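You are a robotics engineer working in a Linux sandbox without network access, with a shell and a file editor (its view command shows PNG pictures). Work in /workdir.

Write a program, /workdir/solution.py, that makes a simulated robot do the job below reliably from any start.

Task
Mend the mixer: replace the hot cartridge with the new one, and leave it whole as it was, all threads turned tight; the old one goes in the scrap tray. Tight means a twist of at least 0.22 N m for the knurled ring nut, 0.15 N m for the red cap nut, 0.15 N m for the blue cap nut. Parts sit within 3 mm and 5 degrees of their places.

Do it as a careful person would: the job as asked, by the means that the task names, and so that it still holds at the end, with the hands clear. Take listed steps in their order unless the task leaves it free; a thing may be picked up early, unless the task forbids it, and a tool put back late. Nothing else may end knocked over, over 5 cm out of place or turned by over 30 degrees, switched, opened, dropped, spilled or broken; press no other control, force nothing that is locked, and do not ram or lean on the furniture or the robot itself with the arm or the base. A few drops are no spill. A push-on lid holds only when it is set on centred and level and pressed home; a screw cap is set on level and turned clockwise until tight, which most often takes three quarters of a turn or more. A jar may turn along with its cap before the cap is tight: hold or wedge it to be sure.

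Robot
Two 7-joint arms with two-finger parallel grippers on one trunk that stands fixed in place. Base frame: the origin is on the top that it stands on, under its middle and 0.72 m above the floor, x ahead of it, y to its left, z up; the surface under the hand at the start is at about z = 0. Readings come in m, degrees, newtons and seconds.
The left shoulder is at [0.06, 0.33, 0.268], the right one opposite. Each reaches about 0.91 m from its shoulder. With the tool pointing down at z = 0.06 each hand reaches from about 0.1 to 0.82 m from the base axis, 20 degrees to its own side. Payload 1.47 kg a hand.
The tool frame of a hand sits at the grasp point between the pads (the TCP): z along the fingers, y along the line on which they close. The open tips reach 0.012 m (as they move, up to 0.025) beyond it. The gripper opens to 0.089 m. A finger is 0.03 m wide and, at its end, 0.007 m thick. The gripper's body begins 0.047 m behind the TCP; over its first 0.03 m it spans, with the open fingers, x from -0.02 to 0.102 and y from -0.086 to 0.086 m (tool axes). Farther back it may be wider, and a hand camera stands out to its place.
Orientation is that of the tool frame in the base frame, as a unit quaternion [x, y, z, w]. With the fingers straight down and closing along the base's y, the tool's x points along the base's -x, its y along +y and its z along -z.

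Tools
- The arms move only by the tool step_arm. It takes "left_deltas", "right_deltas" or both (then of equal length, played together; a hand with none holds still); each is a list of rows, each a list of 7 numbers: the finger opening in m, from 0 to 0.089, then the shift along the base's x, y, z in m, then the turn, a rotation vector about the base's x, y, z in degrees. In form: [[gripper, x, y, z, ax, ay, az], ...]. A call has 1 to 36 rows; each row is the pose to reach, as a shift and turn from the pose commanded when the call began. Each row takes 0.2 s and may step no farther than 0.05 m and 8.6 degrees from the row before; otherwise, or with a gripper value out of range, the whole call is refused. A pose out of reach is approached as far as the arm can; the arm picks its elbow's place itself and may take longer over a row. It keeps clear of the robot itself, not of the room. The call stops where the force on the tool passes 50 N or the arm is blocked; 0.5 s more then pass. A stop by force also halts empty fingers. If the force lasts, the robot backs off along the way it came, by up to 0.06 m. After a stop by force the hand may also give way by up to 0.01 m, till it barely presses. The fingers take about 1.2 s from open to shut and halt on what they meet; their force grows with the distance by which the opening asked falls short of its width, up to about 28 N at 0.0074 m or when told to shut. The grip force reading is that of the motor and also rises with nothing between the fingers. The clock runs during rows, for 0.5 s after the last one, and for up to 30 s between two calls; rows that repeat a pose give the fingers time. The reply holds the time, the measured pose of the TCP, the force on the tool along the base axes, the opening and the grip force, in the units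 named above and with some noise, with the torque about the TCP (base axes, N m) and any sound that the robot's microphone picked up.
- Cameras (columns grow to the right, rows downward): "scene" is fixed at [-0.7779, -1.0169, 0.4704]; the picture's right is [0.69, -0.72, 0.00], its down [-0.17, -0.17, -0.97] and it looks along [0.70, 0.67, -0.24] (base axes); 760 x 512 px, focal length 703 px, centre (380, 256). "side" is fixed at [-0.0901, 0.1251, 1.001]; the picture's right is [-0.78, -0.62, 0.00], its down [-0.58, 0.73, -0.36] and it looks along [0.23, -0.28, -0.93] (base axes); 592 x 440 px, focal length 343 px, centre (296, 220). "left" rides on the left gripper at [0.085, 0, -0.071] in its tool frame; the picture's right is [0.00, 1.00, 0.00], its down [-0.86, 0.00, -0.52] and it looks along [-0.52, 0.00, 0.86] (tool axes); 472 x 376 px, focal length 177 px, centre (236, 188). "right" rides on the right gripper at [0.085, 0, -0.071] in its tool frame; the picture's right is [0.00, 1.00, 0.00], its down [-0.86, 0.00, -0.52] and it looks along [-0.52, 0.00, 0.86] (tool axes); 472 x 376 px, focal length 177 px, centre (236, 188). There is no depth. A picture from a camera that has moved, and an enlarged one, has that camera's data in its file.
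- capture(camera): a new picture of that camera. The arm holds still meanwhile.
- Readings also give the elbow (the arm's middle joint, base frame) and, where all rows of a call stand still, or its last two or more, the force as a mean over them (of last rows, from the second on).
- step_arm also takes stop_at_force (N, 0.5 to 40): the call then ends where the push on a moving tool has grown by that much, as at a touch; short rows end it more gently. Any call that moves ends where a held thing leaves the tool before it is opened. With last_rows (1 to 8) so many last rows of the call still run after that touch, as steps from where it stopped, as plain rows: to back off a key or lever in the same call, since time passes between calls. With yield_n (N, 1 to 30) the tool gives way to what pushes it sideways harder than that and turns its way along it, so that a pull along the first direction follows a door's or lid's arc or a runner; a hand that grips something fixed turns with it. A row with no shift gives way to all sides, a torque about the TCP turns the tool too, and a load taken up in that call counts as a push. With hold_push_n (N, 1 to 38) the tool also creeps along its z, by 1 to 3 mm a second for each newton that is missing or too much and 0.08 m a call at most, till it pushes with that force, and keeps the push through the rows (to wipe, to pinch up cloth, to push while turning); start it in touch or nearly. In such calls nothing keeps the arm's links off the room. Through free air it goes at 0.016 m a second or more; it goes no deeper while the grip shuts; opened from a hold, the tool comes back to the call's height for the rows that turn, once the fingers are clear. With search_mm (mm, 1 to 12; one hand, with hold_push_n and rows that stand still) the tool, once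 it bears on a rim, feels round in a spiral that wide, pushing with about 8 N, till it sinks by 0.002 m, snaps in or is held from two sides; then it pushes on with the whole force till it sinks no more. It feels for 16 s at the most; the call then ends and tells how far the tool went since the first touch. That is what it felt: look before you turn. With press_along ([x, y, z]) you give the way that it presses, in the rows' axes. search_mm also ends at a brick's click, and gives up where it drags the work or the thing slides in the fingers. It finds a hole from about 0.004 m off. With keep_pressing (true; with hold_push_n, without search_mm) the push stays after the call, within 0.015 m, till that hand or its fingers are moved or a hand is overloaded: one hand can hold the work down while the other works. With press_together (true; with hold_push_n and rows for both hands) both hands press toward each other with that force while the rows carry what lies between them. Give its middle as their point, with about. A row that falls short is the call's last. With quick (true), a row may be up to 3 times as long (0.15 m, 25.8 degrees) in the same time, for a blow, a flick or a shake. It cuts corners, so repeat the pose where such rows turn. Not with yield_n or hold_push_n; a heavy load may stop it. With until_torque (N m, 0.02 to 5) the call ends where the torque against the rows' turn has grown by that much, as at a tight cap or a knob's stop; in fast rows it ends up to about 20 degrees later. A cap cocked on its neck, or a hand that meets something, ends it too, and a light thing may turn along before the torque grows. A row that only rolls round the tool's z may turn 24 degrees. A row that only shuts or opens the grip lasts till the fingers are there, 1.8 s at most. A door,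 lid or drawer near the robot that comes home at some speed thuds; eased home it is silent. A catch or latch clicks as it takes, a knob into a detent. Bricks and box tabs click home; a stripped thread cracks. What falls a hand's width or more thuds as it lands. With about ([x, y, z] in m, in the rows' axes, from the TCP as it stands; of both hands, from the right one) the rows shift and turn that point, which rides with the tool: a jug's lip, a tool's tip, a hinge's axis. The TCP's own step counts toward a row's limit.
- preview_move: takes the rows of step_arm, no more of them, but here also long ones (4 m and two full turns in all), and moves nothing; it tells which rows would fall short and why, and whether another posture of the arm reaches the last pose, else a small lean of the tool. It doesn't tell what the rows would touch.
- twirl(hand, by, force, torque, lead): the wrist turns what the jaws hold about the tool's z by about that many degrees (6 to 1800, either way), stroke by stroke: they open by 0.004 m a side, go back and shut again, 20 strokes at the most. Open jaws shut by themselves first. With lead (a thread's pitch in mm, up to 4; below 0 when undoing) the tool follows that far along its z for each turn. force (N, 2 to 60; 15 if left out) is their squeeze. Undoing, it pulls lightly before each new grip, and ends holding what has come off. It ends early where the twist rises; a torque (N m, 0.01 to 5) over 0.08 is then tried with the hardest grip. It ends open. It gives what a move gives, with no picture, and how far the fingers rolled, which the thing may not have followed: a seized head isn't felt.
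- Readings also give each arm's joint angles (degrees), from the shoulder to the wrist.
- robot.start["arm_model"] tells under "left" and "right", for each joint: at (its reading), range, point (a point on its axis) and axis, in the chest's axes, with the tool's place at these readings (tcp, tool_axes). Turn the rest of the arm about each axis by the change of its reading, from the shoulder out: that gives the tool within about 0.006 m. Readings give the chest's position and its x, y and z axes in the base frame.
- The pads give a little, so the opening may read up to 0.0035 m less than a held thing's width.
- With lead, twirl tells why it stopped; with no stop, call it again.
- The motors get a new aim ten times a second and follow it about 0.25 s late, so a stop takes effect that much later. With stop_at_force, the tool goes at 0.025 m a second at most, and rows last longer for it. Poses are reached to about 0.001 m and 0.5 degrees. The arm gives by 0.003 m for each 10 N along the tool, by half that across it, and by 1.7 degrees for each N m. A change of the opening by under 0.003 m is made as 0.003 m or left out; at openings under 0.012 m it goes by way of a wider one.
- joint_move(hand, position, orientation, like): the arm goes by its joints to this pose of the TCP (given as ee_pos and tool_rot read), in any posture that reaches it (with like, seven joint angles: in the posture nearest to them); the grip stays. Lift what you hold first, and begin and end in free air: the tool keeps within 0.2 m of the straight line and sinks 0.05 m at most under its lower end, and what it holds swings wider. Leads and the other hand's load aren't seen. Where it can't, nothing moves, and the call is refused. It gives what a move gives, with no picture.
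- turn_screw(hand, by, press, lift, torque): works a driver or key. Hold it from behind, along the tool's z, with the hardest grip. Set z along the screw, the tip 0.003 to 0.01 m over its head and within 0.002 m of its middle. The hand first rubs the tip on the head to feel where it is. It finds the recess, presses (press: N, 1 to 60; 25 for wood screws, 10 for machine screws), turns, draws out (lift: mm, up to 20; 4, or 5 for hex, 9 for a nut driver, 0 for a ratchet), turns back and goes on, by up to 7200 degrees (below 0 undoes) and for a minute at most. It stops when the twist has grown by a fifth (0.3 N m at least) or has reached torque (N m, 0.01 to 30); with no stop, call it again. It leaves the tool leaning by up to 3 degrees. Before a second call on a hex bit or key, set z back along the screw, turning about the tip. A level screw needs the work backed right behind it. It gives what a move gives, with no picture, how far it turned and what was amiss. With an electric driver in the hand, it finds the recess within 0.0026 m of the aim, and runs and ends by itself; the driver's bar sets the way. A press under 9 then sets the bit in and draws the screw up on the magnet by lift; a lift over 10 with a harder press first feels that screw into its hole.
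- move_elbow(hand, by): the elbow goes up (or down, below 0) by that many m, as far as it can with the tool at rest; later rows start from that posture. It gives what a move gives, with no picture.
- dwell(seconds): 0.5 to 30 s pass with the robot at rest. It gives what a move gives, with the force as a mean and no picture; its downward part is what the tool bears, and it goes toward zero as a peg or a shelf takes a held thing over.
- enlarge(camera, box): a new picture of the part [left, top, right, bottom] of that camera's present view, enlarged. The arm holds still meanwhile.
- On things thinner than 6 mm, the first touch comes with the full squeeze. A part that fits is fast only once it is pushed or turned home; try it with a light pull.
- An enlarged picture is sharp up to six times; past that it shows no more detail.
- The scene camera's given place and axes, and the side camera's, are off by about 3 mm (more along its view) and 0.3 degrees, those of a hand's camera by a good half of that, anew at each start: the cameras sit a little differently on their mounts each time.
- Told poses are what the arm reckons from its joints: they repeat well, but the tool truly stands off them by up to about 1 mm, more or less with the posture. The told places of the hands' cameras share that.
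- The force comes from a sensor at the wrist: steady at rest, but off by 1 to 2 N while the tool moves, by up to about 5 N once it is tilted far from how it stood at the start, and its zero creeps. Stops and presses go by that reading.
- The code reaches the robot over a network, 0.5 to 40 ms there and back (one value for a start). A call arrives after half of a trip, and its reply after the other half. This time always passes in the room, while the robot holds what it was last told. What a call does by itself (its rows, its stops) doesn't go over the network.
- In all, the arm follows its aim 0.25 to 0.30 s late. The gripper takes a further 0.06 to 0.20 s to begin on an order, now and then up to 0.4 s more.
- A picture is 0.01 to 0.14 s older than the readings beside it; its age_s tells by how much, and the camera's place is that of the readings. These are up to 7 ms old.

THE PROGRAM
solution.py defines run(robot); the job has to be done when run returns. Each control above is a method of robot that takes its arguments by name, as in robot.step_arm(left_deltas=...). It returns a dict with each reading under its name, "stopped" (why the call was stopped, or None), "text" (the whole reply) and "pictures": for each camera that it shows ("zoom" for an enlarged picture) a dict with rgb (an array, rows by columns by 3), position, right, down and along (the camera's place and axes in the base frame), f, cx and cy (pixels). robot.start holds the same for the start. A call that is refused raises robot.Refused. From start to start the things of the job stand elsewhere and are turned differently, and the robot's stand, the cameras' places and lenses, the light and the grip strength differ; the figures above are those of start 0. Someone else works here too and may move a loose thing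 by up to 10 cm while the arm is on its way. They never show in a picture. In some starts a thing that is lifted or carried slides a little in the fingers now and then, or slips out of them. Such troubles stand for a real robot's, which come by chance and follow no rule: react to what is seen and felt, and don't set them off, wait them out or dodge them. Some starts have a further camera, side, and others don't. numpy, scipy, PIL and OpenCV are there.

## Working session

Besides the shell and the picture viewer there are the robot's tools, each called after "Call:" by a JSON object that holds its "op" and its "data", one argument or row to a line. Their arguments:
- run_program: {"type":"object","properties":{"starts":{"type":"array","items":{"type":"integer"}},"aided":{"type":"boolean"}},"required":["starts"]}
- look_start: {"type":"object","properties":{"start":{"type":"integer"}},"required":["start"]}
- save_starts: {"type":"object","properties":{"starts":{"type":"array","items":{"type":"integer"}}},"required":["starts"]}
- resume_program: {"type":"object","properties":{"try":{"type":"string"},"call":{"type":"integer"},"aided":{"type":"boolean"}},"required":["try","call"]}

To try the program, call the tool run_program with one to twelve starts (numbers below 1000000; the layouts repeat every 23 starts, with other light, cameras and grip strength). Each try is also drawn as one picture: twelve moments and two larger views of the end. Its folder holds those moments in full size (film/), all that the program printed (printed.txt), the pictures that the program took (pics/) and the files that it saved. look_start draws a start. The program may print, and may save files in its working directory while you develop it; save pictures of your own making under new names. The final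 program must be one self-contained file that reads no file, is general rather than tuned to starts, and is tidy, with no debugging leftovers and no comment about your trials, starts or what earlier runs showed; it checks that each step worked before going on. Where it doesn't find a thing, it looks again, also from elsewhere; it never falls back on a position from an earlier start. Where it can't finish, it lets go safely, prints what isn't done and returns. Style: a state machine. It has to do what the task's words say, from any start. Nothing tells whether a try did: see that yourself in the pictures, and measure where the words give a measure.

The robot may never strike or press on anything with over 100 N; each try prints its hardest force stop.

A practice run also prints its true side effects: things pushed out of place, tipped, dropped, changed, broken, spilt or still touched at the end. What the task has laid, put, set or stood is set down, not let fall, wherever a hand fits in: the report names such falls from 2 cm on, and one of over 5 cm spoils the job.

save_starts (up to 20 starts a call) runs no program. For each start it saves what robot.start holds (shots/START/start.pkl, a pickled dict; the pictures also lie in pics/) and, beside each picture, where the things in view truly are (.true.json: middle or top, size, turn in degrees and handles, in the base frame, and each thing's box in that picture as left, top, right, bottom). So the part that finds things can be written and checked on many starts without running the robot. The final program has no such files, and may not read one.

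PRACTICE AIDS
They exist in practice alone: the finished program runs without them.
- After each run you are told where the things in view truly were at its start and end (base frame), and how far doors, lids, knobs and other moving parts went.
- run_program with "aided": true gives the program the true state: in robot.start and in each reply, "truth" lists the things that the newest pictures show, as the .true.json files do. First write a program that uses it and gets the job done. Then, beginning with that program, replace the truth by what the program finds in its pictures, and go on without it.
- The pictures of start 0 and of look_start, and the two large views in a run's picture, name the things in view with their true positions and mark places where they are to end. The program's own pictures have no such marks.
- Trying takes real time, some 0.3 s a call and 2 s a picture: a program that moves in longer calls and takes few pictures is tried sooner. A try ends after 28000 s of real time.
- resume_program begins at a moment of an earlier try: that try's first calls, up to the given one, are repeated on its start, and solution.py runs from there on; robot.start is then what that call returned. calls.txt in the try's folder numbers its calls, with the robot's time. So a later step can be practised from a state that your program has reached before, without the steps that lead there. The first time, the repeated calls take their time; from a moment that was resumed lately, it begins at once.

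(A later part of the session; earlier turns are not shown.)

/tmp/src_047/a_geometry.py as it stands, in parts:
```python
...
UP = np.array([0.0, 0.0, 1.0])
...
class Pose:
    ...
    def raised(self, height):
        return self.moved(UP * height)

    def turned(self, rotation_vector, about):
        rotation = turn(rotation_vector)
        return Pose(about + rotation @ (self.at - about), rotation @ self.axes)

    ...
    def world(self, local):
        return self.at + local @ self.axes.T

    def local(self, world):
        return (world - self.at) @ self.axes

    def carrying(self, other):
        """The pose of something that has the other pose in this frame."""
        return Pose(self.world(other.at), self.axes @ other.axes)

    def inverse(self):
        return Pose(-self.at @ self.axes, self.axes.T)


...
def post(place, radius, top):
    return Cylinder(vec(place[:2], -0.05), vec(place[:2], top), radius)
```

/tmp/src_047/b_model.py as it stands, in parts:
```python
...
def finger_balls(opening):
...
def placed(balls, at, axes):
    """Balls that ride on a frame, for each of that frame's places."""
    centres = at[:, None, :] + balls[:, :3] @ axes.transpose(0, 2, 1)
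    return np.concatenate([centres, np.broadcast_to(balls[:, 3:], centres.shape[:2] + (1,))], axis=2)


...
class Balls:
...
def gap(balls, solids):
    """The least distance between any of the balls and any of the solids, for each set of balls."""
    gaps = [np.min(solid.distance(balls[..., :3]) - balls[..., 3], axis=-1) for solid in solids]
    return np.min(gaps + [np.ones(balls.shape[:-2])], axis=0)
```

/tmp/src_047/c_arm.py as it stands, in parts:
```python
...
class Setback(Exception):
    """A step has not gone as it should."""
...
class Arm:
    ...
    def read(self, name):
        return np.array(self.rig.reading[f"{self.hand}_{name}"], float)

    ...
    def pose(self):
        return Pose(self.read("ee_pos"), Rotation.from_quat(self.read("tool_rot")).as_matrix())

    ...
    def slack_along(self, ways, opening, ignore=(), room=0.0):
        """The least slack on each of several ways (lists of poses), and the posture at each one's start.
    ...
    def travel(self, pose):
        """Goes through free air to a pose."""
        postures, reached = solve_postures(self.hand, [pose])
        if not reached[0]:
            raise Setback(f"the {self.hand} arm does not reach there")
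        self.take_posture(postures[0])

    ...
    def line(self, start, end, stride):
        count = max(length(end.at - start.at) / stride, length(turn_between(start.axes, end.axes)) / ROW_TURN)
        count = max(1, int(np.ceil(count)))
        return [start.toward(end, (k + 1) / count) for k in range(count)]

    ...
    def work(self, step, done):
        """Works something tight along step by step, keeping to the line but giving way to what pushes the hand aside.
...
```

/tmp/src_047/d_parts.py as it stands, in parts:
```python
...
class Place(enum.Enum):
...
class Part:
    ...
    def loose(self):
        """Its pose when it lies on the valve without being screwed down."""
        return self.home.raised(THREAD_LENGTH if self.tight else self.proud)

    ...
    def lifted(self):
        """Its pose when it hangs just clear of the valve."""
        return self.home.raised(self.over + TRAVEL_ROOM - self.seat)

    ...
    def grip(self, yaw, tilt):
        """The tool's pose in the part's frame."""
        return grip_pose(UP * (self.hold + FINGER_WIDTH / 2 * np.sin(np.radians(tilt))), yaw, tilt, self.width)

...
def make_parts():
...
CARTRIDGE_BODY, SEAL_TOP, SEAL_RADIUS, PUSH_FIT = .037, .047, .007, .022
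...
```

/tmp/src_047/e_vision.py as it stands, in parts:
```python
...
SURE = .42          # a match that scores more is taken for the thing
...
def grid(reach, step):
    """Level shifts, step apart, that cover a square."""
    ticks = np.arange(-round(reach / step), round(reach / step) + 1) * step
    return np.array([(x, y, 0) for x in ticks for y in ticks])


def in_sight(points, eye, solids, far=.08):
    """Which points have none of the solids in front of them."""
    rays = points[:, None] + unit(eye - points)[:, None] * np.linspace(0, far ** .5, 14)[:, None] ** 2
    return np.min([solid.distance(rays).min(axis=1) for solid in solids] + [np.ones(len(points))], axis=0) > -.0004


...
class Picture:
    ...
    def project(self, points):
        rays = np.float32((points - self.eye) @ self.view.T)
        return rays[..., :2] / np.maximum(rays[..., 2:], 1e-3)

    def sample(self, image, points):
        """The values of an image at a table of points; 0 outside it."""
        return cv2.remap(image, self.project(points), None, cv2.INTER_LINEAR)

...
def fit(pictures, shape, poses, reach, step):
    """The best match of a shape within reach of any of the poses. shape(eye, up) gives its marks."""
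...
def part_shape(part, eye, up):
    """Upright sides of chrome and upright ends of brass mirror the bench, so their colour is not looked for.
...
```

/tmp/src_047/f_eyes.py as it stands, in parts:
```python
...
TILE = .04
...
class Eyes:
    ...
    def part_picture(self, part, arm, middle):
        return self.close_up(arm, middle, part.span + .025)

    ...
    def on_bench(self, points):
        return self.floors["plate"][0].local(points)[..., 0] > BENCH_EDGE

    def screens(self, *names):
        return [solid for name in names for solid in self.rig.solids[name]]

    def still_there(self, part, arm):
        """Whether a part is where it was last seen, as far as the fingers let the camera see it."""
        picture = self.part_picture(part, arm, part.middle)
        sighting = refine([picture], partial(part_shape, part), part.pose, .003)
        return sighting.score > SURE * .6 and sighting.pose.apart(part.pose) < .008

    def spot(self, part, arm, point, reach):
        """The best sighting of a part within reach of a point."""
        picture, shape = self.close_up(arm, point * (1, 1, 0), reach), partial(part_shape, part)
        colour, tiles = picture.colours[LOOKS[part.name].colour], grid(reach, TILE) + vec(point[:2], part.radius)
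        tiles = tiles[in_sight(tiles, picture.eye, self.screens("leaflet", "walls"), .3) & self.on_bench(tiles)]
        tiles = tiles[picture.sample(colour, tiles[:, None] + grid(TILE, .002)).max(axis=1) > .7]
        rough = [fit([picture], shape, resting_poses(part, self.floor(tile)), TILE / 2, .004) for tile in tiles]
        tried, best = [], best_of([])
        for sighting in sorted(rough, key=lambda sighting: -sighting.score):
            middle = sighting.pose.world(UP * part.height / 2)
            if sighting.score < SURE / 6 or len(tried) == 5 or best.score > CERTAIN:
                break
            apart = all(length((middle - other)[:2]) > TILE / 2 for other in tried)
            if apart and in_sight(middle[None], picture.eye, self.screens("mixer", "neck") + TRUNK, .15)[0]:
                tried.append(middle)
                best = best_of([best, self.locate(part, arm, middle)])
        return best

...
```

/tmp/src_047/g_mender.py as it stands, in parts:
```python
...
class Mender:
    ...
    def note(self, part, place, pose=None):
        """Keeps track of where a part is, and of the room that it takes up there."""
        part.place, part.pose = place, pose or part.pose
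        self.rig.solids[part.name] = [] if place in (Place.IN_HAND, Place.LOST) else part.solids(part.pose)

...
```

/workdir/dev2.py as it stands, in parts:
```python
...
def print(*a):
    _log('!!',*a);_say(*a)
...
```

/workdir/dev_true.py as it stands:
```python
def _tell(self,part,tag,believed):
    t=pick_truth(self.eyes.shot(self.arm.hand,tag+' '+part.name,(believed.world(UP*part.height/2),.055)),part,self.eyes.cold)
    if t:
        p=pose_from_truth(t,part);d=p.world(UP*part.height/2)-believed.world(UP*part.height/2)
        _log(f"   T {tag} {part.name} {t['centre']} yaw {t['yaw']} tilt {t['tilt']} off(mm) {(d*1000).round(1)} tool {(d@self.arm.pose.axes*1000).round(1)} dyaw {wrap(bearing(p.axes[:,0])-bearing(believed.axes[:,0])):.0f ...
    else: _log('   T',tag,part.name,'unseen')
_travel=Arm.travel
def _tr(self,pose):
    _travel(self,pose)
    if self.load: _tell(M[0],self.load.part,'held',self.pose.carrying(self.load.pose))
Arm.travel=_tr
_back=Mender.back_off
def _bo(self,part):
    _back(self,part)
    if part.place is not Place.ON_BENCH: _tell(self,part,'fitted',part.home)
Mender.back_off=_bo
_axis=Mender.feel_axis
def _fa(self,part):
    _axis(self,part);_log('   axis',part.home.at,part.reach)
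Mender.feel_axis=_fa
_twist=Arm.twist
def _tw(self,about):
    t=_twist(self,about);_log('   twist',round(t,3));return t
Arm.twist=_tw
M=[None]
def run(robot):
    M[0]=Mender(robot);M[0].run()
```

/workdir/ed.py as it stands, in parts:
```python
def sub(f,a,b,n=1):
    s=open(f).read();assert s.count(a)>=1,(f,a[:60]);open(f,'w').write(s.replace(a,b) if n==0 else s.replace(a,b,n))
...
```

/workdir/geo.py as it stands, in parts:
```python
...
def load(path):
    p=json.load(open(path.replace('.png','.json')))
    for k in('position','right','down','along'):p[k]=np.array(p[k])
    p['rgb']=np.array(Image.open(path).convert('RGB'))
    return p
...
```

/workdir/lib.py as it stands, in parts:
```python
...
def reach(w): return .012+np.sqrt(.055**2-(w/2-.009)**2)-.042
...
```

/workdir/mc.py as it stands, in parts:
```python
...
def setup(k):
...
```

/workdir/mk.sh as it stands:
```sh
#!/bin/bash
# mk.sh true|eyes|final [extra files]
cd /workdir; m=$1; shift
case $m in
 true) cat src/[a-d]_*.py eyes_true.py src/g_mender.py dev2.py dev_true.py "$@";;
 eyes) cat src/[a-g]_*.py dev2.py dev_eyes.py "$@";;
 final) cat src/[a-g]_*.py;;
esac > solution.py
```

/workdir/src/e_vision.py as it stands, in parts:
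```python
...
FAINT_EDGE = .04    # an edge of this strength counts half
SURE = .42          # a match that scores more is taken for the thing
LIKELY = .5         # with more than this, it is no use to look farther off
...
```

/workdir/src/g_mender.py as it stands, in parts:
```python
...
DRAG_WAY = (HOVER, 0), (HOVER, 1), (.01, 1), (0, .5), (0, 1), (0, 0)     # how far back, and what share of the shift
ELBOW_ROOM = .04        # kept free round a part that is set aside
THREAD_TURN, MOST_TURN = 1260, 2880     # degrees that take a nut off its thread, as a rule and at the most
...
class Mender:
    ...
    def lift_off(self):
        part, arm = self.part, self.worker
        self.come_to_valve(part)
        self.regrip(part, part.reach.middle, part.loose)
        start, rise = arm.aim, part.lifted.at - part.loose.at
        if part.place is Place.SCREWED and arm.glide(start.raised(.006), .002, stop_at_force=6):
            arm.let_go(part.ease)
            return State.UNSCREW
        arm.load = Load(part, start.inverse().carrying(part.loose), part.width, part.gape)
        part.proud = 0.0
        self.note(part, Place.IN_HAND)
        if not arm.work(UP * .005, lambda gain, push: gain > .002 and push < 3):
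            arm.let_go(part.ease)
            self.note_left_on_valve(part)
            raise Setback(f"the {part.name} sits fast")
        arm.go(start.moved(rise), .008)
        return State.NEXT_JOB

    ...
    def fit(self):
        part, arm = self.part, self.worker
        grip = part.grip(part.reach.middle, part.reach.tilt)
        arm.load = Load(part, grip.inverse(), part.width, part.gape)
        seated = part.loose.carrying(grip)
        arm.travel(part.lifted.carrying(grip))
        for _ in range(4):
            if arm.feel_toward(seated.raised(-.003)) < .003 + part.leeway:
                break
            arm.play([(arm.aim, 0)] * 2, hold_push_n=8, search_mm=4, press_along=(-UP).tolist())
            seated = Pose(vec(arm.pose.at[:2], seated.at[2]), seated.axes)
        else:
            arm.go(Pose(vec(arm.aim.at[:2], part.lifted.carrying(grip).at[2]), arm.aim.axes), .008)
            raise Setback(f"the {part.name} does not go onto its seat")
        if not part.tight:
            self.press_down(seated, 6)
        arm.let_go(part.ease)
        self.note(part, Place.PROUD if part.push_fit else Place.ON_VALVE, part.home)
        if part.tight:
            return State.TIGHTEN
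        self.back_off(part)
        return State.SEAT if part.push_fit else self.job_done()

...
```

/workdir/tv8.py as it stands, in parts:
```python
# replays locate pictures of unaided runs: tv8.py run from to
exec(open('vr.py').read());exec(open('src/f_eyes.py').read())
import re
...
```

Call:
{"op": "resume_program", "data": {
  "try": "047_start186",
  "call": 228
}}

```text
start 186: the program ran to its end; ended at 532 s after 2 calls; force stops 0; side effects: mx cartridge hot is still touched; picture: runs/048_start186/film.png
truly, at the start (base frame, m): new cartridge middle [0.223, 0.264, 0.039], turned -115.0 degrees; chrome shroud middle [0.065, 0.225, 0.062], turned -90.0 degrees; tap lever middle [0.043, 0.225, 0.089], turned -90.0 degrees; chrome shroud middle [0.065, 0.075, 0.062], turned -90.0 degrees; tap lever middle [0.043, 0.075, 0.089], turned -90.0 degrees; red cap nut middle [0.065, 0.225, 0.106], turned -90.0 degrees; blue cap nut middle [0.065, 0.075, 0.106], turned -90.0 degrees; scrap top [0.235, -0.15, 0.004], turned -90.0 degrees; leaflet middle [0.38, 0.167, 0.133], turned -88.0 degrees; scrap tray middle [0.235, -0.15, 0.015], turned -90.0 degrees
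truly, at the end (base frame, m): new cartridge middle [0.198, 0.222, 0.065], turned -122.0 degrees; chrome shroud middle [0.36, -0.12, 0.018], turned -138.0 degrees; tap lever middle [0.428, -0.062, 0.009], turned -146.0 degrees; chrome shroud middle [0.065, 0.075, 0.062], turned -90.0 degrees; tap lever middle [0.043, 0.075, 0.089], turned -90.0 degrees; knurled ring nut middle [0.242, -0.32, 0.013], turned -172.0 degrees; red cap nut middle [0.22, 0.2, 0.008], turned 50.0 degrees; blue cap nut middle [0.065, 0.075, 0.106], turned -90.0 degrees; hot cartridge middle [0.24, -0.158, 0.014], turned -150.0 degrees; scrap top [0.235, -0.15, 0.004], turned -90.0 degrees; leaflet middle [0.38, 0.167, 0.133], turned -88.0 degrees; scrap tray middle [0.235, -0.15, 0.015], turned -90.0 degrees
```

Call:
{"op": "resume_program", "data": {
  "try": "047_start181",
  "call": 234
}}

```text
start 181: the program ran to its end; ended at 522 s after 2 calls; force stops 0; side effects: mx cartridge hot is still touched; picture: runs/049_start181/film.png
truly, at the start (base frame, m): new cartridge middle [0.199, 0.209, 0.039], turned -132.0 degrees; chrome shroud middle [0.065, 0.225, 0.062], turned -90.0 degrees; tap lever middle [0.043, 0.225, 0.089], turned -90.0 degrees; chrome shroud middle [0.065, 0.075, 0.062], turned -90.0 degrees; tap lever middle [0.043, 0.075, 0.089], turned -90.0 degrees; red cap nut middle [0.065, 0.225, 0.106], turned -90.0 degrees; blue cap nut middle [0.065, 0.075, 0.106], turned -90.0 degrees; scrap top [0.235, -0.15, 0.004], turned -90.0 degrees; leaflet middle [0.431, 0.098, 0.133], turned -87.0 degrees; scrap tray middle [0.235, -0.15, 0.015], turned -90.0 degrees
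truly, at the end (base frame, m): new cartridge middle [0.071, 0.225, 0.098], turned -176.0 degrees; chrome shroud middle [0.399, -0.22, 0.018], turned -137.0 degrees; tap lever middle [0.24, 0.25, 0.009], turned -116.0 degrees; chrome shroud middle [0.065, 0.075, 0.062], turned -90.0 degrees; tap lever middle [0.043, 0.075, 0.089], turned -90.0 degrees; knurled ring nut middle [0.339, 0.4, 0.013], turned 32.0 degrees; red cap nut middle [0.2, 0.281, 0.008], turned 55.0 degrees; blue cap nut middle [0.065, 0.075, 0.106], turned -90.0 degrees; hot cartridge middle [0.24, -0.154, 0.014], turned -151.0 degrees; scrap top [0.235, -0.15, 0.004], turned -90.0 degrees; leaflet middle [0.431, 0.098, 0.133], turned -87.0 degrees; scrap tray middle [0.235, -0.15, 0.015], turned -90.0 degrees
```

Call:
{"op": "resume_program", "data": {
  "try": "047_start182",
  "call": 228
}}

```text
start 182: the program ran to its end; ended at 512 s after 2 calls; force stops 0; side effects: mx cartridge hot is still touched; picture: runs/050_start182/film.png
truly, at the start (base frame, m): new cartridge middle [0.193, 0.212, 0.039], turned -78.0 degrees; chrome shroud middle [0.065, 0.225, 0.062], turned -90.0 degrees; tap lever middle [0.043, 0.225, 0.089], turned -90.0 degrees; chrome shroud middle [0.065, 0.075, 0.062], turned -90.0 degrees; tap lever middle [0.043, 0.075, 0.089], turned -90.0 degrees; red cap nut middle [0.065, 0.225, 0.106], turned -90.0 degrees; blue cap nut middle [0.065, 0.075, 0.106], turned -90.0 degrees; scrap top [0.235, -0.15, 0.004], turned -90.0 degrees; leaflet middle [0.426, 0.243, 0.133], turned -78.0 degrees; scrap tray middle [0.235, -0.15, 0.015], turned -90.0 degrees
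truly, at the end (base frame, m): new cartridge middle [0.065, 0.225, 0.116], turned -123.0 degrees; chrome shroud middle [0.3, 0.001, 0.018], turned -137.0 degrees; tap lever middle [0.243, 0.216, 0.009], turned -131.0 degrees; chrome shroud middle [0.065, 0.075, 0.062], turned -90.0 degrees; tap lever middle [0.043, 0.075, 0.089], turned -90.0 degrees; knurled ring nut middle [0.4, -0.079, 0.013], turned 62.0 degrees; red cap nut middle [0.221, 0.299, 0.008], turned 82.0 degrees; blue cap nut middle [0.065, 0.075, 0.106], turned -90.0 degrees; hot cartridge middle [0.242, -0.156, 0.014], turned -150.0 degrees; scrap top [0.235, -0.15, 0.004], turned -90.0 degrees; leaflet middle [0.426, 0.243, 0.133], turned -78.0 degrees; scrap tray middle [0.235, -0.15, 0.015], turned -90.0 degrees
```

Call:
{"op": "resume_program", "data": {
  "try": "047_start184",
  "call": 208
}}

```text
start 184: the program ran to its end; ended at 498 s after 2 calls; force stops 0; side effects: mx cartridge hot is still touched; picture: runs/051_start184/film.png
truly, at the start (base frame, m): new cartridge middle [0.063, 0.123, 0.039], turned 151.0 degrees; chrome shroud middle [0.065, -0.075, 0.062], turned -90.0 degrees; tap lever middle [0.043, -0.075, 0.089], turned -90.0 degrees; chrome shroud middle [0.065, -0.225, 0.062], turned -90.0 degrees; tap lever middle [0.043, -0.225, 0.089], turned -90.0 degrees; red cap nut middle [0.065, -0.075, 0.106], turned -90.0 degrees; blue cap nut middle [0.065, -0.225, 0.106], turned -90.0 degrees; scrap top [0.235, -0.45, 0.004], turned -90.0 degrees; leaflet middle [0.388, -0.09, 0.133], turned -96.0 degrees; scrap tray middle [0.235, -0.45, 0.015], turned -90.0 degrees
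truly, at the end (base frame, m): new cartridge middle [0.134, -0.061, 0.133], turned 95.0 degrees; chrome shroud middle [0.322, 0.339, 0.018], turned 0.0 degrees; tap lever middle [0.353, 0.199, 0.009], turned -17.0 degrees; chrome shroud middle [0.065, -0.225, 0.062], turned -90.0 degrees; tap lever middle [0.043, -0.225, 0.089], turned -90.0 degrees; red cap nut middle [0.199, -0.081, 0.008], turned 144.0 degrees; blue cap nut middle [0.065, -0.225, 0.106], turned -90.0 degrees; hot cartridge middle [0.237, -0.454, 0.014], turned -165.0 degrees; scrap top [0.235, -0.45, 0.004], turned -90.0 degrees; leaflet middle [0.388, -0.09, 0.133], turned -96.0 degrees; scrap tray middle [0.235, -0.45, 0.015], turned -90.0 degrees
```

```bash
cd /workdir; ls runs/04[89]_*/held.pkl runs/05*/held.pkl
```

```text
runs/048_start186/held.pkl
runs/049_start181/held.pkl
runs/050_start182/held.pkl
runs/051_start184/held.pkl
```

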